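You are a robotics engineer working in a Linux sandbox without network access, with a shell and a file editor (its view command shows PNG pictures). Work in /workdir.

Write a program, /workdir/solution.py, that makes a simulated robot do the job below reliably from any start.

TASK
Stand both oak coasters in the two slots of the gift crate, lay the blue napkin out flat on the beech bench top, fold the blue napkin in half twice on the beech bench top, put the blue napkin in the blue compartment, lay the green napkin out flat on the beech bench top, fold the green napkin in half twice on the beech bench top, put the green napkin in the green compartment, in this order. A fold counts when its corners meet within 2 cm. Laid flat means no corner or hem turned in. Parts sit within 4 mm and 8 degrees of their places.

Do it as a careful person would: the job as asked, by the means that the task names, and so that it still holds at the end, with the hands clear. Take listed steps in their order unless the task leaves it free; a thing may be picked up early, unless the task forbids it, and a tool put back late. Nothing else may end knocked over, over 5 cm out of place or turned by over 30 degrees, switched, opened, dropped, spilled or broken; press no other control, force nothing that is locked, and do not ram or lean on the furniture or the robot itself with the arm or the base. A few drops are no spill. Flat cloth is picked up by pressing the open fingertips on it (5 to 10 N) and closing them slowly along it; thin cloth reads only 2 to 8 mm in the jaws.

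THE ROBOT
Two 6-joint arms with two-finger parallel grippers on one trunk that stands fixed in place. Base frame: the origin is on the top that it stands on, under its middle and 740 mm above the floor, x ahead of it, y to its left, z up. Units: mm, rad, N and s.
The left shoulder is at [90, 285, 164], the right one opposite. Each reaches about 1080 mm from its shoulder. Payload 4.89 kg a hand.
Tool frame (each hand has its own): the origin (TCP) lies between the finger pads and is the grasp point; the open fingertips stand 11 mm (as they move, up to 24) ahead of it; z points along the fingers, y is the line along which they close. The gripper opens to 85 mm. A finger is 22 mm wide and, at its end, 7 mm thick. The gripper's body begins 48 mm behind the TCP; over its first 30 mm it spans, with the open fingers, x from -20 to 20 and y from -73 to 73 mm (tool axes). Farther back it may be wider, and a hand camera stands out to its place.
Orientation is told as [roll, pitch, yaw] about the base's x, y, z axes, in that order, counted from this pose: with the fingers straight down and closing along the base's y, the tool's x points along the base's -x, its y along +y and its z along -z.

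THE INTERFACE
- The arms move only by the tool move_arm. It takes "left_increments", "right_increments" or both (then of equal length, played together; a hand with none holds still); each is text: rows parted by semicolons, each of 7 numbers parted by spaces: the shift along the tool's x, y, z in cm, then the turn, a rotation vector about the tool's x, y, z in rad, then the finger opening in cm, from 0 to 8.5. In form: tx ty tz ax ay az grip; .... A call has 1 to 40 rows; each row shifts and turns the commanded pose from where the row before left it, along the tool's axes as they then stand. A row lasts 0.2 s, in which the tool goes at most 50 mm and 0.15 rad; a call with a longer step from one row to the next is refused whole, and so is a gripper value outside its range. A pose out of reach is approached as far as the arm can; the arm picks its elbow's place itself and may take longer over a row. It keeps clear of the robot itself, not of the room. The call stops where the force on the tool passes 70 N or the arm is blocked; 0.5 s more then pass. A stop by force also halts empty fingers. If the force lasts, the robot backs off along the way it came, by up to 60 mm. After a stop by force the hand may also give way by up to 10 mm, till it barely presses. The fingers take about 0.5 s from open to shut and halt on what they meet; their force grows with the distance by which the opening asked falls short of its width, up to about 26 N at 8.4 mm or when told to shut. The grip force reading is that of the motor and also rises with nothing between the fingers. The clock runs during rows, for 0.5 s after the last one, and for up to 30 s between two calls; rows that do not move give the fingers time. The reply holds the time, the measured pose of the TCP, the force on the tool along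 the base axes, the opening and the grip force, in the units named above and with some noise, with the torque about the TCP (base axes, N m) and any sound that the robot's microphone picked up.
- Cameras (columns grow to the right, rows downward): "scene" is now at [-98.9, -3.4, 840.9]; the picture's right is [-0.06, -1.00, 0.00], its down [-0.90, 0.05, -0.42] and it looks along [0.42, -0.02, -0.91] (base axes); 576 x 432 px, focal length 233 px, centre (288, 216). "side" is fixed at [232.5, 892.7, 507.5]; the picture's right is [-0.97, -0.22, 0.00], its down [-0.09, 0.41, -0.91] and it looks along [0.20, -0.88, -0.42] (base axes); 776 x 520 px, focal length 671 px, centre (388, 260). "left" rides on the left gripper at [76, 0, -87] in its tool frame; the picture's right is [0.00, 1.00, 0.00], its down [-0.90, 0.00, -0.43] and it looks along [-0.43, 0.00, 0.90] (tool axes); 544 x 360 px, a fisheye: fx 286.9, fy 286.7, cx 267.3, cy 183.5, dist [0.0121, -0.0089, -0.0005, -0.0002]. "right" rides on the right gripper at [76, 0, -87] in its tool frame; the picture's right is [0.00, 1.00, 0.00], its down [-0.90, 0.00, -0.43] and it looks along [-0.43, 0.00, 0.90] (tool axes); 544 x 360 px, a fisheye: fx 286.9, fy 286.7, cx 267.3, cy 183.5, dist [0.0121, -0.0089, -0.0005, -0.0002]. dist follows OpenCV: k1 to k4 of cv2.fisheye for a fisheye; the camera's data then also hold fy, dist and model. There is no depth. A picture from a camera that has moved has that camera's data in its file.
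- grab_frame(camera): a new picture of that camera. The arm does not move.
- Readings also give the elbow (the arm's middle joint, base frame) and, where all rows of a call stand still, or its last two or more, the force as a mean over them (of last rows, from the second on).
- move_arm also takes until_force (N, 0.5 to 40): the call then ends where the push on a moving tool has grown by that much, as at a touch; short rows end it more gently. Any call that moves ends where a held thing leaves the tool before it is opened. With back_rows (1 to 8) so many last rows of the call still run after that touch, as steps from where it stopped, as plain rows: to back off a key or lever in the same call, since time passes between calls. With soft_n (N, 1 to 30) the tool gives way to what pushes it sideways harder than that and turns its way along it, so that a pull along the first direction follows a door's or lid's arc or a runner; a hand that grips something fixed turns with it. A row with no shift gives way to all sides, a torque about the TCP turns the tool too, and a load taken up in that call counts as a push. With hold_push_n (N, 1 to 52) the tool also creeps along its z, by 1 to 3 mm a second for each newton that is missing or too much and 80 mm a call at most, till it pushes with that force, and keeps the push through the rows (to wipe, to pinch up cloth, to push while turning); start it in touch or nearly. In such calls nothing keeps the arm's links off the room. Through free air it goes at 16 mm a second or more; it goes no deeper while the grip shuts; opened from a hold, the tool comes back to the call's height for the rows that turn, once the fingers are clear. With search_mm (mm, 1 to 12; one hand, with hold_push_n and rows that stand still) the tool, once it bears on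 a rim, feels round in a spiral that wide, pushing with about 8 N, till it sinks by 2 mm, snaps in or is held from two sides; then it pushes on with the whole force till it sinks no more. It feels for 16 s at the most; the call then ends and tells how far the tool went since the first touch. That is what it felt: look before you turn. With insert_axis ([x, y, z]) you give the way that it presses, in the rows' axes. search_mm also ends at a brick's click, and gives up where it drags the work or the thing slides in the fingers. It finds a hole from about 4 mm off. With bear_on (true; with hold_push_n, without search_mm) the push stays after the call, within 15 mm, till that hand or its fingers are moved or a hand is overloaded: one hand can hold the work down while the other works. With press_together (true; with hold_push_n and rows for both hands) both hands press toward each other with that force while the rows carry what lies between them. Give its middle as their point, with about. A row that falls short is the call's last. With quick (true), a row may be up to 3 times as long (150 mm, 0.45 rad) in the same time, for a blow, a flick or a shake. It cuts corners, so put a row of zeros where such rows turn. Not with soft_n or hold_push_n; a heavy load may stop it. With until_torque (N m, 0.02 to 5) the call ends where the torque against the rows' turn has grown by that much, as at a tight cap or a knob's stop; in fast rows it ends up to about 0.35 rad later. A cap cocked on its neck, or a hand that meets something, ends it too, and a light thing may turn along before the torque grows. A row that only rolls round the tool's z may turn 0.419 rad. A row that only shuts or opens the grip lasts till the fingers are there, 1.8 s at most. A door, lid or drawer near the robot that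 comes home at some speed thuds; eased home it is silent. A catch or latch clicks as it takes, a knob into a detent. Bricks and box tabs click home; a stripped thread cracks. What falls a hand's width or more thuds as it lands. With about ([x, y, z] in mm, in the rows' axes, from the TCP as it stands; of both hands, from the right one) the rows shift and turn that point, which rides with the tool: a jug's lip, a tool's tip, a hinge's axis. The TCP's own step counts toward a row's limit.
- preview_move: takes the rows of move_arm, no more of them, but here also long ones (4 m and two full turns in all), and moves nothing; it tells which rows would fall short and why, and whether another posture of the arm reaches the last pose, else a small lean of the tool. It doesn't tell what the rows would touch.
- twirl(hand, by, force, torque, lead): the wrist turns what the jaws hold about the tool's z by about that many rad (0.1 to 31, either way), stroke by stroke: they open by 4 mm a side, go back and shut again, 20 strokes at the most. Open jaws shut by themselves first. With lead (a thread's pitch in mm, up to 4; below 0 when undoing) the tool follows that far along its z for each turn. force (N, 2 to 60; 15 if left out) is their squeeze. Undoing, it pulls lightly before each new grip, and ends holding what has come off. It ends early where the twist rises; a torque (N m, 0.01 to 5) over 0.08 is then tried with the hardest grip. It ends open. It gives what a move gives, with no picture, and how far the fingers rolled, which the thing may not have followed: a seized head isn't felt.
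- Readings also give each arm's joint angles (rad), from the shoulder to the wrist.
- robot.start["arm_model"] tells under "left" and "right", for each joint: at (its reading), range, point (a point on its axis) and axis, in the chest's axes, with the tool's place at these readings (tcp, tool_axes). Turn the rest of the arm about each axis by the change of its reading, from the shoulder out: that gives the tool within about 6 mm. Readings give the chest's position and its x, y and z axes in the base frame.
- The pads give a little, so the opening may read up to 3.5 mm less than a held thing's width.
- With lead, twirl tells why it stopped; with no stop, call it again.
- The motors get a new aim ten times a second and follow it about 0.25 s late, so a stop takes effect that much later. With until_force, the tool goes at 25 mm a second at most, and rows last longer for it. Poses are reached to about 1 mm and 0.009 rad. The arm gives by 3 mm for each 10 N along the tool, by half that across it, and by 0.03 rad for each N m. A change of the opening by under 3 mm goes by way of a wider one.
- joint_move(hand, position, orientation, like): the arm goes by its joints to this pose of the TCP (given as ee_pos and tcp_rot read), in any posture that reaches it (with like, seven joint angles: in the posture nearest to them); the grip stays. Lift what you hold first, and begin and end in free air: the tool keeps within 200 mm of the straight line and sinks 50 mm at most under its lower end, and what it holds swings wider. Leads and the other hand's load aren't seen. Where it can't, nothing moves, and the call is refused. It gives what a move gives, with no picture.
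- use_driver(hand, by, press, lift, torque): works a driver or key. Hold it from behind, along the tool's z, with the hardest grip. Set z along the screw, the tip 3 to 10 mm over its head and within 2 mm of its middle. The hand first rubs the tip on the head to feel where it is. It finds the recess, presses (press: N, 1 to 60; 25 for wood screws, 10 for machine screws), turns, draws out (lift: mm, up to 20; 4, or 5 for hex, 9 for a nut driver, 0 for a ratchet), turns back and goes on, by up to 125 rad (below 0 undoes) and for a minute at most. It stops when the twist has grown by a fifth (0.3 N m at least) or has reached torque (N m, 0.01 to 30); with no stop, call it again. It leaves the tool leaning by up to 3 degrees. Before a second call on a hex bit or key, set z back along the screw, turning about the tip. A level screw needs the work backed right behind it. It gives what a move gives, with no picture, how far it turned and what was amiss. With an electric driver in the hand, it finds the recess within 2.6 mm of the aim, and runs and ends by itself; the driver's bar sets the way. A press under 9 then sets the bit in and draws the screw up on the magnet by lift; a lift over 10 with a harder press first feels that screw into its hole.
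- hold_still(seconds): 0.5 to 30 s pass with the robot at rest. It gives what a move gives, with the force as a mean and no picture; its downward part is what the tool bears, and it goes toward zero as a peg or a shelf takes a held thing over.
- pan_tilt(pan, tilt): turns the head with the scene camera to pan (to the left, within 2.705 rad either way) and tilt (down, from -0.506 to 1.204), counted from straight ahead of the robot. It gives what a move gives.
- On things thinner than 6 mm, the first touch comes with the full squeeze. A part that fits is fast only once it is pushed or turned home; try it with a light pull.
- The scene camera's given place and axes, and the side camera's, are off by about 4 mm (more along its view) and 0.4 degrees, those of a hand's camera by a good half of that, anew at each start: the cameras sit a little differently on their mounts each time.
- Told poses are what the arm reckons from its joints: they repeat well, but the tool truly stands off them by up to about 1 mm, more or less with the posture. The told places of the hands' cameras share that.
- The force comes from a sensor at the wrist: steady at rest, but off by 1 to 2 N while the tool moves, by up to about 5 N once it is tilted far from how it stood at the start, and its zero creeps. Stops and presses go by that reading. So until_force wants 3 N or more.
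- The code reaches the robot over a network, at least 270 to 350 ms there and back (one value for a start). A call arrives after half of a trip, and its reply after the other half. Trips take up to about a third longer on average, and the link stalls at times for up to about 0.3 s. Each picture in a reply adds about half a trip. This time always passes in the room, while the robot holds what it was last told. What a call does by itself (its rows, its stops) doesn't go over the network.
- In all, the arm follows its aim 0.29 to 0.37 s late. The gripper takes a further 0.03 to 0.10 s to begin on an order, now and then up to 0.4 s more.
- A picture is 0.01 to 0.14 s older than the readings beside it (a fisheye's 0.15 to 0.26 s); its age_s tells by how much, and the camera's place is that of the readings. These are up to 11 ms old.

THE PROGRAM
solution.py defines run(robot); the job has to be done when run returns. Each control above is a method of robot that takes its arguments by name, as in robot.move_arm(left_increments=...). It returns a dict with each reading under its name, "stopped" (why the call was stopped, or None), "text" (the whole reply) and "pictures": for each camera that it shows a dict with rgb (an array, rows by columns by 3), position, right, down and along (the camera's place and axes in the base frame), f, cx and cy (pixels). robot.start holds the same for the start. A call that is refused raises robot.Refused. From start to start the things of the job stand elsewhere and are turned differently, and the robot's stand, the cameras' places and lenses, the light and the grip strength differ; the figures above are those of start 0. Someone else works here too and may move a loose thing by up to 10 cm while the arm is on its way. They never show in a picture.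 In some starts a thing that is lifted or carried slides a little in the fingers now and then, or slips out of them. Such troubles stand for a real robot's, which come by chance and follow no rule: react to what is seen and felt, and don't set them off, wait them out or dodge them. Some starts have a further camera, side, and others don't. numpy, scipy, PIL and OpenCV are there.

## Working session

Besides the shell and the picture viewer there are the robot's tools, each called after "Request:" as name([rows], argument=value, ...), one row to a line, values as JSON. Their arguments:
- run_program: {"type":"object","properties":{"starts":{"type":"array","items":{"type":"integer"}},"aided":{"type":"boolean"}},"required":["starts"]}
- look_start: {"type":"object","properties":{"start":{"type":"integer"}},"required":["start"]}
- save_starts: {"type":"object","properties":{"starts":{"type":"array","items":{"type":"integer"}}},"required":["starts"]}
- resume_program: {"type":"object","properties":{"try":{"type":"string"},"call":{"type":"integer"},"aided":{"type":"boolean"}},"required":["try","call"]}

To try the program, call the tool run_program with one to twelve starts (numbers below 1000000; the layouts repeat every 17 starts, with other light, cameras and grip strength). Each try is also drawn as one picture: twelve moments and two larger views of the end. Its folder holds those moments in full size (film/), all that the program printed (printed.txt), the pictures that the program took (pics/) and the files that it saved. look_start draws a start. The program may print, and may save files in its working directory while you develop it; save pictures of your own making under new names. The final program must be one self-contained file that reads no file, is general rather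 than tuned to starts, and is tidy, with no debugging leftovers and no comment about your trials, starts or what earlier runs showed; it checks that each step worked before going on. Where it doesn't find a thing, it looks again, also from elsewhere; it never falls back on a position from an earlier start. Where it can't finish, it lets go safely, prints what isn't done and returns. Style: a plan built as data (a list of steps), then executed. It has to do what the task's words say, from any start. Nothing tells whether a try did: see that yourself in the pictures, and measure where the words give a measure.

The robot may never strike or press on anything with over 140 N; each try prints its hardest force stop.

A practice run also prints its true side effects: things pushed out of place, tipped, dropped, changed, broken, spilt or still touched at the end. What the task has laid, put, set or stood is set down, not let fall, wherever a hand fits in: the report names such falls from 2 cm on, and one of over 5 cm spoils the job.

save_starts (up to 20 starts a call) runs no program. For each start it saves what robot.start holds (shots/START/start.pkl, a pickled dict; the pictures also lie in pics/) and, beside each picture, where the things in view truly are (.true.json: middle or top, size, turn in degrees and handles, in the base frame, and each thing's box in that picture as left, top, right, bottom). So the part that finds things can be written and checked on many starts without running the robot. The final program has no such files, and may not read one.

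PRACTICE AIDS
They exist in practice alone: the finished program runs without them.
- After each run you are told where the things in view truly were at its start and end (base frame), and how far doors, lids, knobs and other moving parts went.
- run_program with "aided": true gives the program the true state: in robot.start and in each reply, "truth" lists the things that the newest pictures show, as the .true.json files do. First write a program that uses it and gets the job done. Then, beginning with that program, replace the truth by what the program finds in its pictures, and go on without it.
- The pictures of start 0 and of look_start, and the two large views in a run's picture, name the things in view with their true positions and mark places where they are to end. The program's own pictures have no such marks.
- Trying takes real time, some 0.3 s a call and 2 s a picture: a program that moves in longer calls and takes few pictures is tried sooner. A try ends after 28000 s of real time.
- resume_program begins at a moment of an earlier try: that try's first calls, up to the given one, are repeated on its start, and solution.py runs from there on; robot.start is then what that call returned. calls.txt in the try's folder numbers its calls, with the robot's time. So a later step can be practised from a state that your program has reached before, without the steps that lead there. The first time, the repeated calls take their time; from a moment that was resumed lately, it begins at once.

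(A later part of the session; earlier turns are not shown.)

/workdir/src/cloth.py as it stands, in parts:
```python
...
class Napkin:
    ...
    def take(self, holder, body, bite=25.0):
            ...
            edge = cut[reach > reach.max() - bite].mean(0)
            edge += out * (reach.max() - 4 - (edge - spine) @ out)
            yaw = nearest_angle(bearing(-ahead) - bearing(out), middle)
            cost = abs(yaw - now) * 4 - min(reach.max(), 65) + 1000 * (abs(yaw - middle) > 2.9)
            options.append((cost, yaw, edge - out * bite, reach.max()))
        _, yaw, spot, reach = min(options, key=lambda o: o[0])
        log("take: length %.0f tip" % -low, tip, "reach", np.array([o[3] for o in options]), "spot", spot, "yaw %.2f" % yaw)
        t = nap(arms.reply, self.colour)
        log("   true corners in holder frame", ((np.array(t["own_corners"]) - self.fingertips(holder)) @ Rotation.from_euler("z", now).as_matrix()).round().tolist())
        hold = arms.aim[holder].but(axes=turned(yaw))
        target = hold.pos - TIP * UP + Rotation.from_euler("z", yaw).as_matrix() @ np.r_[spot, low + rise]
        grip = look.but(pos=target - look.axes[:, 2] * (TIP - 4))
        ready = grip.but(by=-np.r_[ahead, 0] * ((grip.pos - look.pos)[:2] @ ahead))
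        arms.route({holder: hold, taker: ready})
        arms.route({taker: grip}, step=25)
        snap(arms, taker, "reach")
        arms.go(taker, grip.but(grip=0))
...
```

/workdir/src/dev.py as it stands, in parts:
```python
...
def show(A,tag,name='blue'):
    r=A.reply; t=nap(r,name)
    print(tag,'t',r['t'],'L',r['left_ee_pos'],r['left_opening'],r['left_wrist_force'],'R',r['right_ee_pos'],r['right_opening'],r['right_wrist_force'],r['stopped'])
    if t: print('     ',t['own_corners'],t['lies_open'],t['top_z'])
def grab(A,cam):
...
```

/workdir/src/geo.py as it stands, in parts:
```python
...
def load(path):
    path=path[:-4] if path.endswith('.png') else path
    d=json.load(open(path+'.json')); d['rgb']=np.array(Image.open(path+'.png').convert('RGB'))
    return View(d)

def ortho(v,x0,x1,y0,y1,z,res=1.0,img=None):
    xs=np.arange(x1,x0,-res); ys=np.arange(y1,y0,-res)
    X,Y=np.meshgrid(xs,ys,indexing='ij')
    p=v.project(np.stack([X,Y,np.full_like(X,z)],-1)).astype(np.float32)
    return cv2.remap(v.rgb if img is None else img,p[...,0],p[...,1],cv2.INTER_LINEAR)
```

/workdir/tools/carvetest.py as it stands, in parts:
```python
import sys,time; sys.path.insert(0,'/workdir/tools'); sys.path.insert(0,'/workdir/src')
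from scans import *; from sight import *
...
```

Request:
run_program(starts=[0,1,2,3,4,5,6,7,9,10], aided=true)

```text
start 0: the program ran to its end; ended at 147 s after 65 calls; force stops 0; side effects: none; picture: runs/007_start0/film.png
truly, at the start (base frame, mm): oak coaster middle [540.0, 388.0, 53.0], turned -8.0 degrees; oak coaster middle [548.0, 444.0, 53.0], turned -8.0 degrees; blue napkin middle [455.0, -278.0, 21.0], its own corners [[453.0, -302.0, 1.0], [529.0, -297.0, 2.0], [520.0, -264.0, 9.0], [360.0, -245.0, 1.0]], 23% lying open; beech bench top top [325.0, -25.0, 0.0], turned -90.0 degrees; blue compartment top [475.0, -133.0, 6.0], turned 0.0 degrees; green napkin middle [506.0, 271.0, 20.0], its own corners [[511.0, 256.0, 1.0], [576.0, 297.0, 19.0], [560.0, 266.0, 42.0], [428.0, 247.0, 6.0]], 19% lying open; green compartment top [475.0, 83.0, 6.0], turned 0.0 degrees; light switch rocker middle [735.0, 300.0, 403.0], turned to 7.0 degrees (shut -7.0, open 7.0); coaster holder middle [544.0, 416.0, 12.0], turned -8.0 degrees; plywood gift crate middle [475.0, -25.0, 18.0], turned 0.0 degrees; door lever middle [772.0, 712.0, 281.0], turned to -0.0 degrees (shut 0.0, open 40.0); folded teal t-shirt middle [522.0, -516.0, 30.0], turned -89.0 degrees; yellow t-shirt middle [270.0, 400.0, 33.0], its own corners (two of the hem, then the upper outer ends) [[306.0, 487.0, 2.0], [178.0, 386.0, 2.0], [253.0, 363.0, 1.0], [357.0, 439.0, 1.0]], the middle of its top edge [317.0, 330.0, 10.0], 21% lying open; folded teal t-shirt middle [525.0, -514.0, 10.0], turned -91.0 degrees
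truly, at the end (base frame, mm): oak coaster middle [540.0, 388.0, 53.0], turned -8.0 degrees; oak coaster middle [548.0, 444.0, 53.0], turned -8.0 degrees; blue napkin middle [292.0, -64.0, 6.0], its own corners [[340.0, -50.0, 17.0], [329.0, -125.0, 22.0], [336.0, -131.0, 9.0], [359.0, -124.0, 1.0]], 26% lying open; beech bench top top [325.0, -25.0, 0.0], turned -90.0 degrees; blue compartment top [475.0, -133.0, 6.0], turned 0.0 degrees; green napkin middle [506.0, 271.0, 20.0], its own corners [[511.0, 256.0, 1.0], [576.0, 297.0, 19.0], [560.0, 266.0, 42.0], [428.0, 247.0, 6.0]], 19% lying open; green compartment top [475.0, 83.0, 6.0], turned 0.0 degrees; red t-shirt middle [270.0, -451.0, 34.0], its own corners (two of the hem, then the upper outer ends) [[357.0, -486.0, 2.0], [258.0, -359.0, 2.0], [233.0, -434.0, 1.0], [309.0, -537.0, 1.0]], the middle of its top edge [200.0, -497.0, 10.0], 21% lying open; plywood gift crate middle [475.0, -25.0, 18.0], turned 0.0 degrees; folded teal t-shirt middle [522.0, -516.0, 30.0], turned -89.0 degrees; folded teal t-shirt middle [525.0, -514.0, 10.0], turned -91.0 degrees
truly, parts that move: light switch rocker turns from -7 (shut) to 7 (open) degrees: 7 at the start, 7 to 7 on the way, 7 at the end; door lever turns from 0 (shut) to 40 (open) degrees: -0 at the start, -0 to -0 on the way, -0 at the end

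start 1: the program ran to its end; ended at 186 s after 78 calls; force stops 0; side effects: none; picture: runs/007_start1/film.png
truly, at the start (base frame, mm): oak coaster middle [513.0, 430.0, 53.0], turned -33.0 degrees; oak coaster middle [543.0, 476.0, 53.0], turned -33.0 degrees; blue napkin middle [455.0, -279.0, 21.0], its own corners [[453.0, -302.0, 1.0], [528.0, -297.0, 2.0], [520.0, -264.0, 9.0], [360.0, -245.0, 1.0]], 23% lying open; beech bench top top [325.0, -25.0, 0.0], turned -90.0 degrees; blue compartment top [475.0, -133.0, 6.0], turned 0.0 degrees; green napkin middle [490.0, 257.0, 15.0], its own corners [[489.0, 247.0, 1.0], [571.0, 254.0, 7.0], [597.0, 279.0, 1.0], [371.0, 316.0, 2.0]], 35% lying open; green compartment top [475.0, 83.0, 6.0], turned 0.0 degrees; light switch rocker middle [736.0, 300.0, 403.0], turned to 7.0 degrees (shut -7.0, open 7.0); plywood gift crate middle [475.0, -25.0, 18.0], turned 0.0 degrees; coaster holder middle [528.0, 453.0, 12.0], turned -33.0 degrees; door lever middle [772.0, 711.0, 281.0], turned to -0.0 degrees (shut 0.0, open 40.0); yellow t-shirt middle [271.0, 400.0, 33.0], its own corners (two of the hem, then the upper outer ends) [[306.0, 487.0, 2.0], [179.0, 386.0, 2.0], [253.0, 363.0, 1.0], [357.0, 439.0, 1.0]], the middle of its top edge [317.0, 329.0, 10.0], 21% lying open; folded teal t-shirt middle [522.0, -516.0, 30.0], turned -90.0 degrees; folded teal t-shirt middle [525.0, -514.0, 10.0], turned -91.0 degrees
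truly, at the end (base frame, mm): oak coaster middle [513.0, 430.0, 53.0], turned -33.0 degrees; oak coaster middle [543.0, 476.0, 53.0], turned -33.0 degrees; blue napkin middle [455.0, -279.0, 21.0], its own corners [[453.0, -302.0, 1.0], [528.0, -297.0, 2.0], [520.0, -264.0, 9.0], [360.0, -245.0, 1.0]], 23% lying open; beech bench top top [325.0, -25.0, 0.0], turned -90.0 degrees; blue compartment top [475.0, -133.0, 6.0], turned 0.0 degrees; green napkin middle [299.0, -72.0, 5.0], its own corners [[348.0, -127.0, 1.0], [357.0, -131.0, 7.0], [365.0, -133.0, 12.0], [328.0, -102.0, 26.0]], 27% lying open; green compartment top [475.0, 83.0, 6.0], turned 0.0 degrees; red t-shirt middle [270.0, -451.0, 34.0], its own corners (two of the hem, then the upper outer ends) [[357.0, -486.0, 2.0], [258.0, -359.0, 2.0], [233.0, -434.0, 1.0], [309.0, -537.0, 1.0]], the middle of its top edge [200.0, -497.0, 10.0], 21% lying open; plywood gift crate middle [475.0, -25.0, 18.0], turned 0.0 degrees; folded teal t-shirt middle [522.0, -516.0, 30.0], turned -90.0 degrees; folded teal t-shirt middle [525.0, -514.0, 10.0], turned -91.0 degrees
truly, parts that move: light switch rocker turns from -7 (shut) to 7 (open) degrees: 7 at the start, 7 to 7 on the way, 7 at the end; door lever turns from 0 (shut) to 40 (open) degrees: -0 at the start, -0 to -0 on the way, -0 at the end

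start 2: the program ran to its end; ended at 144 s after 65 calls; force stops 0; side effects: none; picture: runs/007_start2/film.png
truly, at the start (base frame, mm): oak coaster middle [637.0, 383.0, 53.0], turned 27.0 degrees; oak coaster middle [612.0, 433.0, 53.0], turned 27.0 degrees; blue napkin middle [455.0, -279.0, 21.0], its own corners [[453.0, -302.0, 1.0], [528.0, -297.0, 2.0], [520.0, -264.0, 9.0], [360.0, -245.0, 1.0]], 23% lying open; beech bench top top [325.0, -25.0, 0.0], turned -90.0 degrees; blue compartment top [475.0, -133.0, 6.0], turned 0.0 degrees; green napkin middle [486.0, 285.0, 21.0], its own corners [[488.0, 272.0, 1.0], [562.0, 284.0, 2.0], [543.0, 269.0, 22.0], [405.0, 280.0, 2.0]], 19% lying open; green compartment top [475.0, 83.0, 6.0], turned 0.0 degrees; light switch rocker middle [736.0, 300.0, 403.0], turned to 7.0 degrees (shut -7.0, open 7.0); coaster holder middle [625.0, 408.0, 12.0], turned 27.0 degrees; plywood gift crate middle [475.0, -25.0, 18.0], turned 0.0 degrees; door lever middle [772.0, 711.0, 281.0], turned to -0.0 degrees (shut 0.0, open 40.0); folded teal t-shirt middle [522.0, -516.0, 30.0], turned -90.0 degrees; folded teal t-shirt middle [525.0, -514.0, 10.0], turned -91.0 degrees; yellow t-shirt middle [271.0, 400.0, 33.0], its own corners (two of the hem, then the upper outer ends) [[306.0, 487.0, 2.0], [179.0, 386.0, 2.0], [253.0, 363.0, 1.0], [357.0, 439.0, 1.0]], the middle of its top edge [317.0, 329.0, 10.0], 21% lying open
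truly, at the end (base frame, mm): oak coaster middle [637.0, 383.0, 53.0], turned 27.0 degrees; oak coaster middle [612.0, 433.0, 53.0], turned 27.0 degrees; blue napkin middle [455.0, -279.0, 21.0], its own corners [[453.0, -302.0, 1.0], [528.0, -297.0, 2.0], [520.0, -264.0, 9.0], [360.0, -245.0, 1.0]], 23% lying open; beech bench top top [325.0, -25.0, 0.0], turned -90.0 degrees; blue compartment top [475.0, -133.0, 6.0], turned 0.0 degrees; green napkin middle [290.0, -66.0, 5.0], its own corners [[337.0, -123.0, 11.0], [347.0, -123.0, 2.0], [349.0, -124.0, 1.0], [314.0, -101.0, 33.0]], 25% lying open; green compartment top [475.0, 83.0, 6.0], turned 0.0 degrees; red t-shirt middle [270.0, -451.0, 34.0], its own corners (two of the hem, then the upper outer ends) [[357.0, -486.0, 2.0], [258.0, -359.0, 2.0], [233.0, -434.0, 1.0], [309.0, -537.0, 1.0]], the middle of its top edge [200.0, -497.0, 10.0], 21% lying open; plywood gift crate middle [475.0, -25.0, 18.0], turned 0.0 degrees; folded teal t-shirt middle [522.0, -516.0, 30.0], turned -90.0 degrees; folded teal t-shirt middle [525.0, -514.0, 10.0], turned -91.0 degrees
truly, parts that move: light switch rocker turns from -7 (shut) to 7 (open) degrees: 7 at the start, 7 to 7 on the way, 7 at the end; door lever turns from 0 (shut) to 40 (open) degrees: -0 at the start, -0 to -0 on the way, -0 at the end

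start 3: the program ran to its end; ended at 192 s after 92 calls; force stops 0; side effects: none; picture: runs/007_start3/film.png
truly, at the start (base frame, mm): oak coaster middle [473.0, 341.0, 53.0], turned -27.0 degrees; oak coaster middle [498.0, 391.0, 53.0], turned -27.0 degrees; blue napkin middle [455.0, -378.0, 21.0], its own corners [[453.0, -402.0, 1.0], [529.0, -397.0, 2.0], [520.0, -364.0, 9.0], [360.0, -345.0, 1.0]], 23% lying open; beech bench top top [325.0, -125.0, 0.0], turned -90.0 degrees; blue compartment top [475.0, -233.0, 6.0], turned 0.0 degrees; green napkin middle [488.0, 168.0, 20.0], its own corners [[496.0, 161.0, 1.0], [556.0, 159.0, 10.0], [562.0, 140.0, 1.0], [394.0, 210.0, 12.0]], 21% lying open; green compartment top [475.0, -17.0, 6.0], turned 0.0 degrees; light switch rocker middle [735.0, 200.0, 403.0], turned to 7.0 degrees (shut -7.0, open 7.0); folded teal t-shirt middle [522.0, -616.0, 30.0], turned -89.0 degrees; folded teal t-shirt middle [525.0, -614.0, 10.0], turned -91.0 degrees; coaster holder middle [485.0, 366.0, 12.0], turned -27.0 degrees; plywood gift crate middle [475.0, -125.0, 18.0], turned 0.0 degrees; yellow t-shirt middle [270.0, 300.0, 33.0], its own corners (two of the hem, then the upper outer ends) [[306.0, 387.0, 2.0], [179.0, 286.0, 2.0], [253.0, 263.0, 1.0], [357.0, 339.0, 1.0]], the middle of its top edge [317.0, 230.0, 10.0], 21% lying open
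truly, at the end (base frame, mm): oak coaster middle [473.0, 341.0, 53.0], turned -27.0 degrees; oak coaster middle [498.0, 391.0, 53.0], turned -27.0 degrees; blue napkin middle [455.0, -378.0, 21.0], its own corners [[453.0, -402.0, 1.0], [529.0, -397.0, 2.0], [520.0, -364.0, 9.0], [360.0, -345.0, 1.0]], 23% lying open; beech bench top top [325.0, -125.0, 0.0], turned -90.0 degrees; blue compartment top [475.0, -233.0, 6.0], turned 0.0 degrees; green napkin middle [216.0, -38.0, 2.0], its own corners [[345.0, -158.0, 5.0], [319.0, 94.0, 5.0], [147.0, 83.0, 6.0], [141.0, -162.0, 9.0]], 83% lying open; green compartment top [475.0, -17.0, 6.0], turned 0.0 degrees; plywood gift crate middle [475.0, -125.0, 18.0], turned 0.0 degrees; red t-shirt middle [270.0, -551.0, 34.0], its own corners (two of the hem, then the upper outer ends) [[357.0, -586.0, 2.0], [258.0, -459.0, 2.0], [233.0, -534.0, 1.0], [309.0, -637.0, 1.0]], the middle of its top edge [200.0, -597.0, 10.0], 21% lying open; yellow t-shirt middle [270.0, 300.0, 33.0], its own corners (two of the hem, then the upper outer ends) [[306.0, 387.0, 2.0], [179.0, 286.0, 2.0], [253.0, 263.0, 1.0], [357.0, 339.0, 1.0]], the middle of its top edge [317.0, 230.0, 10.0], 21% lying open
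truly, parts that move: light switch rocker turns from -7 (shut) to 7 (open) degrees: 7 at the start, 7 to 7 on the way, 7 at the end

start 4: the program ran to its end; ended at 144 s after 65 calls; force stops 0; side effects: none; picture: runs/007_start4/film.png
truly, at the start (base frame, mm): oak coaster middle [464.0, 424.0, 53.0], turned -15.0 degrees; oak coaster middle [478.0, 478.0, 53.0], turned -15.0 degrees; blue napkin middle [455.0, -278.0, 21.0], its own corners [[453.0, -302.0, 1.0], [529.0, -297.0, 2.0], [520.0, -264.0, 9.0], [360.0, -245.0, 1.0]], 23% lying open; beech bench top top [325.0, -25.0, 0.0], turned -90.0 degrees; blue compartment top [475.0, -133.0, 6.0], turned 0.0 degrees; green napkin middle [470.0, 259.0, 15.0], its own corners [[475.0, 239.0, 1.0], [568.0, 272.0, 12.0], [528.0, 263.0, 48.0], [337.0, 266.0, 1.0]], 31% lying open; green compartment top [475.0, 83.0, 6.0], turned 0.0 degrees; light switch rocker middle [735.0, 300.0, 403.0], turned to 7.0 degrees (shut -7.0, open 7.0); plywood gift crate middle [475.0, -25.0, 18.0], turned 0.0 degrees; coaster holder middle [471.0, 451.0, 12.0], turned -15.0 degrees; yellow t-shirt middle [270.0, 400.0, 33.0], its own corners (two of the hem, then the upper outer ends) [[306.0, 487.0, 2.0], [178.0, 386.0, 2.0], [253.0, 363.0, 1.0], [357.0, 439.0, 1.0]], the middle of its top edge [317.0, 330.0, 10.0], 21% lying open; folded teal t-shirt middle [522.0, -516.0, 30.0], turned -89.0 degrees
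truly, at the end (base frame, mm): oak coaster middle [464.0, 424.0, 53.0], turned -15.0 degrees; oak coaster middle [478.0, 478.0, 53.0], turned -15.0 degrees; blue napkin middle [298.0, -48.0, 8.0], its own corners [[385.0, 10.0, 1.0], [312.0, -125.0, 25.0], [343.0, -132.0, 5.0], [296.0, -113.0, 1.0]], 32% lying open; beech bench top top [325.0, -25.0, 0.0], turned -90.0 degrees; blue compartment top [475.0, -133.0, 6.0], turned 0.0 degrees; green napkin middle [470.0, 259.0, 15.0], its own corners [[475.0, 239.0, 1.0], [568.0, 272.0, 12.0], [528.0, 263.0, 48.0], [337.0, 266.0, 1.0]], 31% lying open; green compartment top [475.0, 83.0, 6.0], turned 0.0 degrees; red t-shirt middle [270.0, -451.0, 34.0], its own corners (two of the hem, then the upper outer ends) [[357.0, -486.0, 2.0], [258.0, -359.0, 2.0], [233.0, -434.0, 1.0], [309.0, -537.0, 1.0]], the middle of its top edge [200.0, -497.0, 10.0], 21% lying open; plywood gift crate middle [475.0, -25.0, 18.0], turned 0.0 degrees; folded teal t-shirt middle [522.0, -516.0, 30.0], turned -89.0 degrees; folded teal t-shirt middle [525.0, -514.0, 10.0], turned -91.0 degrees
truly, parts that move: light switch rocker turns from -7 (shut) to 7 (open) degrees: 7 at the start, 7 to 7 on the way, 7 at the end

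start 5: the program ran to its end; ended at 151 s after 67 calls; force stops 0; side effects: none; picture: runs/007_start5/film.png
truly, at the start (base frame, mm): oak coaster middle [466.0, 464.0, 53.0], turned -16.0 degrees; oak coaster middle [481.0, 518.0, 53.0], turned -16.0 degrees; blue napkin middle [455.0, -229.0, 21.0], its own corners [[453.0, -252.0, 1.0], [528.0, -247.0, 2.0], [520.0, -214.0, 9.0], [360.0, -195.0, 1.0]], 23% lying open; beech bench top top [325.0, 25.0, 0.0], turned -90.0 degrees; blue compartment top [475.0, -83.0, 6.0], turned 0.0 degrees; green napkin middle [491.0, 287.0, 16.0], its own corners [[479.0, 252.0, 1.0], [568.0, 334.0, 1.0], [537.0, 300.0, 23.0], [394.0, 321.0, 1.0]], 29% lying open; green compartment top [475.0, 133.0, 6.0], turned 0.0 degrees; plywood gift crate middle [475.0, 25.0, 18.0], turned 0.0 degrees; yellow t-shirt middle [270.0, 451.0, 33.0], its own corners (two of the hem, then the upper outer ends) [[306.0, 537.0, 2.0], [179.0, 437.0, 2.0], [253.0, 413.0, 1.0], [357.0, 489.0, 1.0]], the middle of its top edge [317.0, 380.0, 11.0], 21% lying open
truly, at the end (base frame, mm): oak coaster middle [466.0, 464.0, 53.0], turned -16.0 degrees; oak coaster middle [481.0, 518.0, 53.0], turned -16.0 degrees; blue napkin middle [455.0, -229.0, 21.0], its own corners [[453.0, -252.0, 1.0], [528.0, -247.0, 2.0], [520.0, -214.0, 9.0], [360.0, -195.0, 1.0]], 23% lying open; beech bench top top [325.0, 25.0, 0.0], turned -90.0 degrees; blue compartment top [475.0, -83.0, 6.0], turned 0.0 degrees; green napkin middle [146.0, -28.0, 6.0], its own corners [[167.0, -195.0, 4.0], [106.0, -87.0, 1.0], [134.0, 153.0, 7.0], [224.0, -58.0, 1.0]], 46% lying open; green compartment top [475.0, 133.0, 6.0], turned 0.0 degrees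; red t-shirt middle [270.0, -401.0, 34.0], its own corners (two of the hem, then the upper outer ends) [[357.0, -436.0, 2.0], [258.0, -309.0, 2.0], [233.0, -384.0, 1.0], [309.0, -487.0, 1.0]], the middle of its top edge [200.0, -447.0, 10.0], 21% lying open; folded teal t-shirt middle [522.0, -466.0, 30.0], turned -90.0 degrees; plywood gift crate middle [475.0, 25.0, 18.0], turned 0.0 degrees; folded teal t-shirt middle [525.0, -464.0, 10.0], turned -91.0 degrees
truly, parts that move: light switch rocker turns from -7 (shut) to 7 (open) degrees: 7 at the start, 7 to 7 on the way, 7 at the end

start 6: the program ran to its end; ended at 155 s after 65 calls; force stops 0; side effects: none; picture: runs/007_start6/film.png
truly, at the start (base frame, mm): oak coaster middle [492.0, 460.0, 53.0], turned 24.0 degrees; oak coaster middle [469.0, 512.0, 53.0], turned 24.0 degrees; blue napkin middle [455.0, -279.0, 21.0], its own corners [[453.0, -302.0, 1.0], [528.0, -297.0, 2.0], [520.0, -264.0, 9.0], [360.0, -245.0, 1.0]], 23% lying open; beech bench top top [325.0, -25.0, 0.0], turned -90.0 degrees; blue compartment top [475.0, -133.0, 6.0], turned 0.0 degrees; green napkin middle [494.0, 255.0, 18.0], its own corners [[499.0, 240.0, 1.0], [571.0, 270.0, 2.0], [562.0, 234.0, 27.0], [448.0, 218.0, 8.0]], 18% lying open; green compartment top [475.0, 83.0, 6.0], turned 0.0 degrees; plywood gift crate middle [475.0, -25.0, 18.0], turned 0.0 degrees; coaster holder middle [481.0, 486.0, 12.0], turned 24.0 degrees; yellow t-shirt middle [269.0, 402.0, 32.0], its own corners (two of the hem, then the upper outer ends) [[306.0, 487.0, 2.0], [179.0, 388.0, 2.0], [253.0, 363.0, 1.0], [357.0, 439.0, 1.0]], the middle of its top edge [317.0, 330.0, 13.0], 21% lying open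; folded teal t-shirt middle [522.0, -516.0, 30.0], turned -90.0 degrees; door lever middle [772.0, 711.0, 281.0], turned to -0.0 degrees (shut 0.0, open 40.0)
truly, at the end (base frame, mm): oak coaster middle [492.0, 460.0, 53.0], turned 24.0 degrees; oak coaster middle [469.0, 512.0, 53.0], turned 24.0 degrees; blue napkin middle [455.0, -279.0, 21.0], its own corners [[453.0, -302.0, 1.0], [528.0, -297.0, 2.0], [520.0, -264.0, 9.0], [360.0, -245.0, 1.0]], 23% lying open; beech bench top top [325.0, -25.0, 0.0], turned -90.0 degrees; blue compartment top [475.0, -133.0, 6.0], turned 0.0 degrees; green napkin middle [283.0, -83.0, 5.0], its own corners [[329.0, -144.0, 13.0], [341.0, -144.0, 4.0], [337.0, -147.0, 1.0], [346.0, -123.0, 25.0]], 26% lying open; green compartment top [475.0, 83.0, 6.0], turned 0.0 degrees; red t-shirt middle [270.0, -451.0, 34.0], its own corners (two of the hem, then the upper outer ends) [[357.0, -486.0, 2.0], [258.0, -359.0, 2.0], [233.0, -434.0, 1.0], [309.0, -537.0, 1.0]], the middle of its top edge [200.0, -497.0, 10.0], 21% lying open; plywood gift crate middle [475.0, -25.0, 18.0], turned 0.0 degrees; folded teal t-shirt middle [522.0, -516.0, 30.0], turned -90.0 degrees; folded teal t-shirt middle [525.0, -514.0, 10.0], turned -91.0 degrees
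truly, parts that move: door lever turns from 0 (shut) to 40 (open) degrees: -0 at the start, -0 to -0 on the way, -0 at the end; light switch rocker turns from -7 (shut) to 7 (open) degrees: 7 at the start, 7 to 7 on the way, 7 at the end

start 7: the program ran to its end; ended at 149 s after 65 calls; force stops 0; side effects: none; picture: runs/007_start7/film.png
truly, at the start (base frame, mm): oak coaster middle [607.0, 344.0, 53.0], turned -2.0 degrees; oak coaster middle [609.0, 400.0, 53.0], turned -2.0 degrees; blue napkin middle [455.0, -279.0, 21.0], its own corners [[453.0, -302.0, 1.0], [528.0, -297.0, 2.0], [520.0, -264.0, 9.0], [360.0, -245.0, 1.0]], 23% lying open; beech bench top top [325.0, -25.0, 0.0], turned -90.0 degrees; blue compartment top [475.0, -133.0, 6.0], turned 0.0 degrees; green napkin middle [478.0, 249.0, 13.0], its own corners [[502.0, 227.0, 1.0], [565.0, 269.0, 11.0], [560.0, 286.0, 4.0], [340.0, 278.0, 1.0]], 39% lying open; green compartment top [475.0, 83.0, 6.0], turned 0.0 degrees; light switch rocker middle [736.0, 300.0, 403.0], turned to 7.0 degrees (shut -7.0, open 7.0); coaster holder middle [608.0, 372.0, 12.0], turned -2.0 degrees; plywood gift crate middle [475.0, -25.0, 18.0], turned 0.0 degrees; folded teal t-shirt middle [522.0, -516.0, 30.0], turned -90.0 degrees; folded teal t-shirt middle [525.0, -514.0, 10.0], turned -91.0 degrees; yellow t-shirt middle [271.0, 400.0, 33.0], its own corners (two of the hem, then the upper outer ends) [[306.0, 487.0, 2.0], [179.0, 386.0, 2.0], [253.0, 363.0, 1.0], [357.0, 439.0, 1.0]], the middle of its top edge [317.0, 329.0, 10.0], 21% lying open
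truly, at the end (base frame, mm): oak coaster middle [607.0, 344.0, 53.0], turned -2.0 degrees; oak coaster middle [609.0, 400.0, 53.0], turned -2.0 degrees; blue napkin middle [455.0, -279.0, 21.0], its own corners [[453.0, -302.0, 1.0], [528.0, -297.0, 2.0], [520.0, -264.0, 8.0], [360.0, -245.0, 1.0]], 23% lying open; beech bench top top [325.0, -25.0, 0.0], turned -90.0 degrees; blue compartment top [482.0, -133.0, 6.0], turned 0.0 degrees; green napkin middle [301.0, -72.0, 7.0], its own corners [[308.0, -138.0, 16.0], [310.0, -135.0, 7.0], [349.0, -135.0, 1.0], [329.0, -73.0, 8.0]], 23% lying open; green compartment top [480.0, 83.0, 6.0], turned 0.0 degrees; red t-shirt middle [270.0, -451.0, 34.0], its own corners (two of the hem, then the upper outer ends) [[357.0, -486.0, 2.0], [258.0, -359.0, 2.0], [233.0, -434.0, 1.0], [309.0, -537.0, 1.0]], the middle of its top edge [200.0, -497.0, 10.0], 21% lying open; plywood gift crate middle [481.0, -25.0, 18.0], turned 0.0 degrees; folded teal t-shirt middle [522.0, -516.0, 30.0], turned -90.0 degrees; folded teal t-shirt middle [525.0, -514.0, 10.0], turned -91.0 degrees
truly, parts that move: light switch rocker turns from -7 (shut) to 7 (open) degrees: 7 at the start, 7 to 7 on the way, 7 at the end

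start 9: the program ran to its end; ended at 168 s after 73 calls; force stops 0; side effects: none; picture: runs/007_start9/film.png
truly, at the start (base frame, mm): oak coaster middle [468.0, 382.0, 53.0], turned -5.0 degrees; oak coaster middle [472.0, 438.0, 53.0], turned -5.0 degrees; blue napkin middle [455.0, -278.0, 21.0], its own corners [[453.0, -302.0, 1.0], [529.0, -297.0, 2.0], [520.0, -264.0, 9.0], [360.0, -245.0, 1.0]], 23% lying open; beech bench top top [325.0, -25.0, 0.0], turned -90.0 degrees; blue compartment top [475.0, -133.0, 6.0], turned 0.0 degrees; green napkin middle [489.0, 275.0, 16.0], its own corners [[471.0, 253.0, 10.0], [571.0, 287.0, 3.0], [556.0, 305.0, 6.0], [357.0, 273.0, 2.0]], 31% lying open; green compartment top [475.0, 83.0, 6.0], turned 0.0 degrees; light switch rocker middle [735.0, 300.0, 403.0], turned to 7.0 degrees (shut -7.0, open 7.0); coaster holder middle [470.0, 410.0, 12.0], turned -5.0 degrees; plywood gift crate middle [475.0, -25.0, 18.0], turned 0.0 degrees; yellow t-shirt middle [270.0, 400.0, 33.0], its own corners (two of the hem, then the upper outer ends) [[306.0, 487.0, 2.0], [178.0, 386.0, 2.0], [253.0, 363.0, 1.0], [357.0, 439.0, 1.0]], the middle of its top edge [317.0, 330.0, 10.0], 21% lying open
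truly, at the end (base frame, mm): oak coaster middle [468.0, 382.0, 53.0], turned -5.0 degrees; oak coaster middle [472.0, 438.0, 53.0], turned -5.0 degrees; blue napkin middle [455.0, -278.0, 21.0], its own corners [[453.0, -302.0, 1.0], [529.0, -297.0, 2.0], [520.0, -264.0, 9.0], [360.0, -245.0, 1.0]], 23% lying open; beech bench top top [325.0, -25.0, 0.0], turned -90.0 degrees; blue compartment top [475.0, -133.0, 6.0], turned 0.0 degrees; green napkin middle [206.0, -24.0, 3.0], its own corners [[135.0, 109.0, 7.0], [95.0, -122.0, 3.0], [301.0, -163.0, 1.0], [325.0, 76.0, 6.0]], 81% lying open; green compartment top [475.0, 83.0, 6.0], turned 0.0 degrees; red t-shirt middle [270.0, -451.0, 34.0], its own corners (two of the hem, then the upper outer ends) [[357.0, -486.0, 2.0], [258.0, -359.0, 2.0], [233.0, -434.0, 1.0], [309.0, -537.0, 1.0]], the middle of its top edge [200.0, -497.0, 10.0], 21% lying open; plywood gift crate middle [475.0, -25.0, 18.0], turned 0.0 degrees; folded teal t-shirt middle [522.0, -516.0, 30.0], turned -89.0 degrees; folded teal t-shirt middle [525.0, -514.0, 10.0], turned -91.0 degrees
truly, parts that move: light switch rocker turns from -7 (shut) to 7 (open) degrees: 7 at the start, 7 to 7 on the way, 7 at the end

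start 10: the program ran to its end; ended at 189 s after 84 calls; force stops 0; side effects: none; picture: runs/007_start10/film.png
truly, at the start (base frame, mm): oak coaster middle [592.0, 317.0, 53.0], turned -8.0 degrees; oak coaster middle [600.0, 372.0, 53.0], turned -8.0 degrees; blue napkin middle [455.0, -379.0, 21.0], its own corners [[453.0, -402.0, 1.0], [528.0, -397.0, 2.0], [520.0, -364.0, 9.0], [360.0, -345.0, 1.0]], 23% lying open; beech bench top top [325.0, -125.0, 0.0], turned -90.0 degrees; blue compartment top [475.0, -233.0, 6.0], turned 0.0 degrees; green napkin middle [494.0, 185.0, 22.0], its own corners [[496.0, 163.0, 4.0], [580.0, 159.0, 1.0], [552.0, 153.0, 52.0], [403.0, 256.0, 1.0]], 22% lying open; green compartment top [475.0, -17.0, 6.0], turned 0.0 degrees; light switch rocker middle [736.0, 200.0, 403.0], turned to 7.0 degrees (shut -7.0, open 7.0); plywood gift crate middle [475.0, -125.0, 18.0], turned 0.0 degrees; coaster holder middle [596.0, 344.0, 12.0], turned -8.0 degrees; yellow t-shirt middle [271.0, 300.0, 33.0], its own corners (two of the hem, then the upper outer ends) [[306.0, 387.0, 2.0], [179.0, 286.0, 2.0], [253.0, 263.0, 1.0], [357.0, 339.0, 1.0]], the middle of its top edge [317.0, 229.0, 10.0], 21% lying open
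truly, at the end (base frame, mm): oak coaster middle [592.0, 317.0, 53.0], turned -8.0 degrees; oak coaster middle [600.0, 372.0, 53.0], turned -8.0 degrees; blue napkin middle [455.0, -379.0, 21.0], its own corners [[453.0, -402.0, 1.0], [528.0, -397.0, 2.0], [520.0, -364.0, 9.0], [360.0, -345.0, 1.0]], 23% lying open; beech bench top top [325.0, -125.0, 0.0], turned -90.0 degrees; blue compartment top [475.0, -233.0, 6.0], turned 0.0 degrees; green napkin middle [252.0, -88.0, 8.0], its own corners [[321.0, -144.0, 25.0], [349.0, -131.0, 8.0], [325.0, -61.0, 11.0], [200.0, -51.0, 16.0]], 30% lying open; green compartment top [475.0, -17.0, 6.0], turned 0.0 degrees; plywood gift crate middle [475.0, -125.0, 18.0], turned 0.0 degrees; red t-shirt middle [270.0, -551.0, 34.0], its own corners (two of the hem, then the upper outer ends) [[357.0, -586.0, 2.0], [258.0, -459.0, 2.0], [233.0, -534.0, 1.0], [309.0, -637.0, 1.0]], the middle of its top edge [200.0, -597.0, 10.0], 21% lying open; yellow t-shirt middle [271.0, 300.0, 33.0], its own corners (two of the hem, then the upper outer ends) [[306.0, 387.0, 2.0], [179.0, 286.0, 2.0], [253.0, 263.0, 1.0], [357.0, 339.0, 1.0]], the middle of its top edge [317.0, 229.0, 10.0], 21% lying open
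truly, parts that move: light switch rocker turns from -7 (shut) to 7 (open) degrees: 7 at the start, 7 to 7 on the way, 7 at the end
```

```bash
cd /workdir
cat > tools/brief.py <<'EOF'
import sys,re,glob
# brief.py run start... : one line a log entry
keep=sys.argv[2].split(',') if len(sys.argv)>2 else None
for d in sorted(glob.glob('/workdir/runs/'+sys.argv[1]),key=lambda d:int(d.split('start')[-1])):
    print('==',d.split('/')[-1])
    txt=open(d+'/log.txt').read()
    for e in re.split(r'\n(?=\[ *\d+\])',txt):
        e=re.sub(r'\s+',' ',e); e=re.sub(r'^\[ *\d+\] ','',e); e=e.replace(', ',',').replace('.0,',',').replace('.0]',']')
        if keep is None or any(e.startswith(k) for k in keep): print(e[:260])
EOF
python3 tools/brief.py '007_start[0-2]' 'take:,true,taut,laid,area,fold,pinched,MISS,LOST,HEM,FOLD,Trace'
```

```text
== 007_start0
pinched t 22.1 R [358.2,-254.8,24.7] o2.0 f[-1.7,-0.3,12.8] [[453,-304,1],[528,-298,1],[510,-252,3],[358,-238,0]] 0.23 57.0
take: length 297 tip [ 34.3 30.2 -294.2] reach [48. 97.4] spot [-35.4 -17.4] yaw -1.33
true corners in holder frame [[-72,5,-206],[34,26,-295],[-25,-22,-161],[12,3,-10]]
taut t 54.3 L [299.7,101.7,319.1] o1.6 f[-0.3,-1,-1.5] R [299.6,-117.5,317.9] o2.0 f[0.3,0.4,-0.1] stopped in row 7 (left hand): the force on the tool changed by as much [[300,103,323],[295,133,175],[304,-110,132],[304,-119,289]] 0.13 356.0
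laid0 t 71.6 L [290.1,-8.4,275.4] o85.2 f[-0.3,0.5,-1.4] [[106,103,3],[247,140,1],[300,-110,2],[138,-120,9]] 0.73 25.0
area 46468 [262.4 197.9] [(2.6,[295,-109],[243,136]),(5,[63,96],[95,-134]),(16.6,[116,115],[95,-134])]
pinched t 81.8 L [215.3,112.7,25.2] o2.0 f[-2.6,1.8,10] R [260.3,-98.7,25.2] o2.0 f[0.7,0.3,0.6] [[107,102,3],[212,130,1],[264,-117,1],[137,-121,9]] 0.63 25.0
laid1 t 102.8 L [290.5,-7.5,273.1] o85.2 f[-0.2,0.9,-1.1] [[357,120,1],[122,120,13],[123,-134,13],[361,-125,1]] 0.96 14.0
area 61136 [251.9 252. ] [(2.6,[118,-132],[356,-126]),(2.7,[356,-126],[349,119]),(3.6,[349,119],[117,118])]
pinched t 113.0 L [136.3,102.9,26] o7.2 f[0,1.7,11.9] R [138.3,-116.2,25.5] o1.6 f[-0.2,-2,-0.4] [[352,121,1],[138,118,10],[138,-133,5],[356,-125,1]] 0.89 14.0
folded t 117.2 L [324.3,104.2,29.4] o6.0 f[-0.5,0.6,0.4] R [325.1,-115.5,29.4] o1.6 f[-0.1,0,0] [[358,121,1],[326,119,13],[325,-132,9],[359,-123,1]] 0.49 22.0
fold1 t 125.0 L [290,-7.5,272.2] o84.4 f[0.7,0.6,-1.1] [[358,121,1],[341,120,7],[335,-131,12],[359,-124,1]] 0.5 17.0
area 31437 [127.6 263.9]
pinched t 135.2 L [293.5,97.6,25.6] o2.0 f[-0.1,1.8,5.2] [[352,124,1],[327,118,2],[335,-130,11],[359,-123,1]] 0.48 19.0
folded t 140.1 L [289.7,-102,29.7] o2.0 f[-0.8,0.4,-0.1] [[338,-64,33],[322,-103,34],[335,-130,10],[359,-124,1]] 0.26 41.0
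fold2 t 146.2 L [289.6,-6.9,272.7] o85.2 f[0.1,0.6,-0.9] [[340,-50,17],[329,-125,22],[336,-131,9],[359,-124,1]] 0.26 38.0
area 16041 [129.4 133.4] 
== 007_start1
pinched t 23.2 L [388.4,310.6,25.4] o2.0 f[-5.7,-0.9,23.7] [[488,246,1],[571,250,11],[590,301,1],[387,309,7]] 0.36 55.0
take: length 303 tip [ 6.8 13.8 -300.5] reach [63.8 76.3] spot [-34.8 -25.8] yaw -0.14
true corners in holder frame [[-23,12,-209],[4,1,-315],[8,-38,-209],[-0,1,6]]
taut t 62.1 L [301.1,114,318.5] o2.0 f[0.1,-2.9,0.1] R [299.5,-130,319.7] o2.0 f[-0.5,2.5,0] stopped in row 10 (left hand): the force on the tool changed by as muc [[296,-101,243],[309,-181,194],[311,34,111],[300,114,300]] 0.19 330.0
laid0 t 77.2 L [290.3,-7.3,274.6] o83.2 f[-0.2,-0.3,-0.2] [[182,-91,1],[220,-197,1],[325,35,4],[110,115,6]] 0.75 20.0
area 47703 [239.6 257.2] [(2.5,[220,-192],[324,35]),(8.4,[85,95],[90,-135]),(10.1,[324,35],[85,95])]
pinched t 87.9 L [289,34,25.6] o2.0 f[0.8,-0.3,2.7] R [197.5,-163.8,25.7] o2.0 f[0.3,0.5,1] [[182,-91,1],[190,-181,0],[295,49,4],[109,114,6]] 0.65 20.0
laid1 t 109.2 L [289.3,-6.9,272.6] o85.2 f[0.4,-0.6,0] [[358,-126,1],[123,-136,13],[109,116,9],[344,107,4]] 0.93 14.0
area 60642 [254.8 257.5] [(3.3,[122,-133],[355,-125]),(5.6,[116,114],[122,-133]),(8.4,[355,-125],[340,114])]
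pinched t 119.5 L [147.4,99.2,25.9] o2.0 f[-1,1,1.2] R [154,-115.9,25.5] o2.0 f[-1,-1.1,0.4] [[356,-124,1],[154,-132,14],[147,121,11],[339,110,4]] 0.83 16.0
laid2 t 140.8 L [290.7,-7.8,272.6] o85.2 f[0,-0.6,-0.8] [[351,-127,1],[110,-132,9],[112,121,1],[337,107,9]] 0.93 14.0
area 60553 [251.1 255. ] [(2.8,[109,-130],[349,-125]),(5.6,[113,121],[109,-130]),(33.4,[349,-125],[109,-130])]
pinched t 151.6 L [134.3,105.5,26.1] o2.0 f[0.3,0.1,-0.6] R [134,-117.1,25.5] o2.0 f[-0.3,-0.8,0.4] [[346,-127,1],[134,-131,11],[134,119,6],[328,108,8]] 0.83 21.0
folded t 155.8 L [321.8,105.9,29.7] o2.0 f[-0.4,-1.2,0.5] R [321.7,-116.1,30.6] o2.0 f[-0.3,1.2,1.3] [[345,-129,1],[322,-130,16],[321,119,10],[330,109,1]] 0.44 27.0
fold1 t 163.9 L [290.2,-8.4,272.6] o85.2 f[0.3,0.2,-0.5] [[348,-129,1],[354,-132,11],[351,119,7],[324,111,1]] 0.5 14.0
area 31158 [259. 128.2]
pinched t 174.0 L [291.7,87.1,25.9] o2.4 f[-0.1,2.1,6.7] [[347,-125,1],[354,-128,10],[336,118,4],[312,103,14]] 0.46 25.0
folded t 179.0 L [303,-107.6,32.5] o2.4 f[0.3,-0.9,7] [[348,-127,1],[356,-131,7],[359,-134,20],[320,-89,22]] 0.26 40.0
fold2 t 185.4 L [290.6,-7.9,273.1] o85.2 f[0.1,-1.1,-0.2] [[348,-127,1],[357,-131,7],[365,-133,12],[328,-102,26]] 0.27 37.0
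area 16965 [136.4 135.5] 
== 007_start2
pinched t 21.7 L [410.2,324.1,27.9] o2.8 f[0.3,-2.2,8.3] [[488,272,1],[559,279,6],[522,264,24],[398,288,1]] 0.2 50.0
take: length 258 tip [ 49.4 -34.1 -255.3] reach [53.7 60.3] spot [ -0.5 -18.1] yaw 0.61
true corners in holder frame [[-11,44,-157],[52,-39,-260],[-55,-26,-190],[-35,13,4]]
taut t 56.1 L [301.3,94.1,317.8] o2.8 f[0,-1.7,0.5] R [299.5,-110.4,319.5] o2.0 f[0.3,1.8,-0.1] stopped in row 7 (left hand): the force on the tool changed by as much [[333,45,143],[288,-153,239],[299,-108,340],[279,66,297]] 0.14 342.0
laid0 t 70.8 L [290.2,-7.2,274.7] o84.0 f[-0.3,0.3,-0.7] [[293,68,1],[175,-156,1],[60,-85,1],[89,84,1]] 0.63 31.0
area 39086 [187.6 248.2] [(2.4,[175,-155],[291,65]),(10.3,[121,124],[64,-87]),(15,[67,26],[175,-155])]
pinched t 81.1 L [255.6,66.8,24.7] o2.0 f[1.1,-1.1,5.1] R [154,-126.1,25.3] o2.0 f[0.6,0.6,1.1] [[263,77,1],[149,-137,1],[61,-85,1],[89,87,1]] 0.53 31.0
laid1 t 101.4 L [288.8,-7.2,272] o85.1 f[0.1,0.4,-0.6] [[101,117,7],[116,-126,13],[350,-123,2],[329,116,1]] 0.87 18.0
area 55538 [244.2 243.5] [(3.8,[105,114],[120,-129]),(4.9,[350,-125],[327,112]),(5,[120,-129],[350,-125])]
pinched t 111.2 L [131.4,97.9,24.5] o2.0 f[-4.5,6.9,35.4] R [138.4,-113.2,24.8] o2.5 f[-5.3,-4.6,33.8] [[131,117,21],[139,-127,12],[349,-125,2],[329,117,1]] 0.8 21.0
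folded t 115.3 L [312.1,103.2,29.7] o2.0 f[-0.3,0,0] R [317.8,-109.2,30.8] o2.5 f[-0.4,1,1.1] [[312,123,27],[318,-123,18],[350,-125,2],[326,123,3]] 0.45 27.0
fold1 t 122.9 L [291.6,-7.2,273.3] o84.8 f[-0.3,0.6,-0.7] [[331,126,10],[346,-124,4],[350,-125,2],[323,126,1]] 0.46 20.0
area 28767 [250.7 123.3]
pinched t 132.6 L [277.7,88.8,24.7] o2.5 f[0.2,1.1,5.8] [[328,120,20],[346,-123,4],[351,-125,2],[304,116,1]] 0.44 31.0
folded t 137.3 L [292.8,-97.6,30] o2.5 f[0.9,-0.2,1.6] [[336,-123,12],[346,-123,2],[348,-124,1],[302,-85,26]] 0.24 34.0
fold2 t 143.3 L [290.3,-8,273.5] o85.1 f[0,0.2,-0.5] [[337,-123,11],[347,-123,2],[349,-124,1],[314,-101,33]] 0.25 33.0
area 14778 [125.5 128.2] 
```

```bash
cd /workdir && cat > tools/tops.py <<'EOF'
import sys,glob,os; sys.path.insert(0,'/workdir/src')
from geo import *
# tops.py runglob tags res : top views of the work area, one row a start
tags=sys.argv[2].split(','); res=float(sys.argv[3]); rows=[]
for d in sorted(glob.glob('/workdir/runs/'+sys.argv[1]),key=lambda d:int(d.split('start')[-1])):
    row=[]
    for f in sorted(glob.glob(d+'/snaps/*.png')):
        tag=os.path.basename(f).split('_')[1]
        if not any(tag.startswith(t) for t in tags): continue
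        v=load(f); y=v.pos[1]
        im=ortho(v,30,400,y-200,y+200,2,res).copy()
        t=[t for t in (json.load(open(f[:-4]+'.json'))['truth'] or []) if 'napkin' in t['name'] and t['centre'][0]<400]
        if t:
            for c in t[0]['own_corners']: cv2.circle(im,(int((y+200-c[1])/res),int((400-c[0])/res)),2,(255,0,0),-1)
        cv2.putText(im,d.split('start')[-1]+' '+tag+(' %d'%(100*t[0]['lies_open']) if t else ''),(2,10),0,0.4,(0,0,0),1)
        row.append(im)
    rows.append(row)
ims=[i for r in rows for i in r]; h,w=ims[0].shape[:2]; per=int(1700//w)
ims=[cv2.resize(i,(w,h)) for i in ims]
while len(ims)%per: ims.append(ims[0]*0)
Image.fromarray(np.vstack([np.hstack(ims[i:i+per]) for i in range(0,len(ims),per)])).save('/workdir/view/a.png')
EOF
python3 tools/tops.py '007_*' laid,fold1,fold2 2.0
```

```text
(no output)
```

View /workdir/view/a.png

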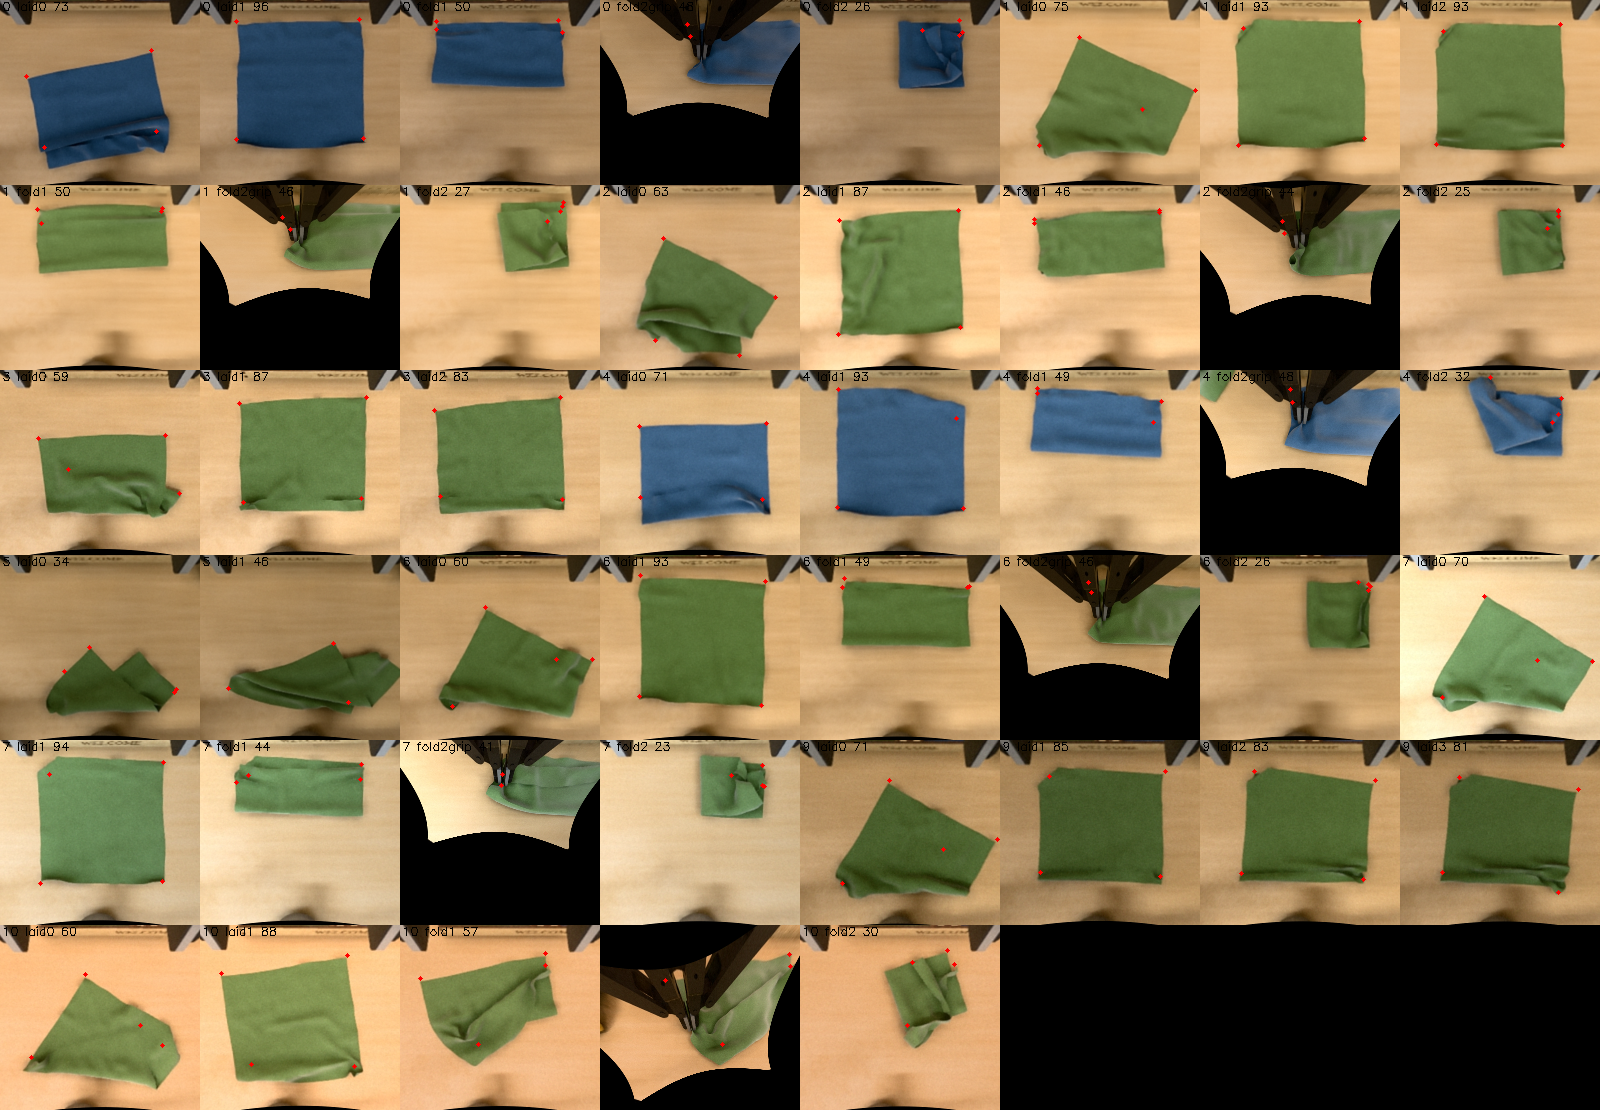

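```bash
cd /workdir && cat > tools/crop.py <<'EOF'
import sys,glob,os
from PIL import Image, ImageDraw
# crop.py cols scale x0,y0,x1,y1 run_start:pattern ...
cols,sc=int(sys.argv[1]),float(sys.argv[2]); box=[int(a) for a in sys.argv[3].split(',')]
ims=[]
for a in sys.argv[4:]:
    r,p=a.split(':'); n,s=r.split('_')
    for f in sorted(glob.glob('/workdir/runs/%s_start%s/snaps/*%s*.png'%(n,s,p))):
        i=Image.open(f).convert('RGB').crop(box); i=i.resize((int(i.width*sc),int(i.height*sc)),Image.LANCZOS)
        ImageDraw.Draw(i).text((3,3),f.split('/')[3].split('start')[1]+' '+os.path.basename(f)[:-4],fill=(255,0,255)); ims.append(i)
w,h=ims[0].size
W=Image.new('RGB',(w*cols,h*((len(ims)+cols-1)//cols)))
for k,i in enumerate(ims): W.paste(i,((k%cols)*w,(k//cols)*h))
W.save('/workdir/view/a.png')
EOF
python3 tools/crop.py 4 1.7 150,10,390,240 007_1:laid1 007_3:laid1 007_7:laid1 007_9:laid1 007_0:laid1 007_4:laid1 007_2:laid1 007_10:laid1; cp view/a.png view/b.png; python3 tools/crop.py 4 1.4 120,80,420,330 007_3:hem 007_0:hem 007_9:012_hem 007_9:013_hem
```

```text
(no output)
```

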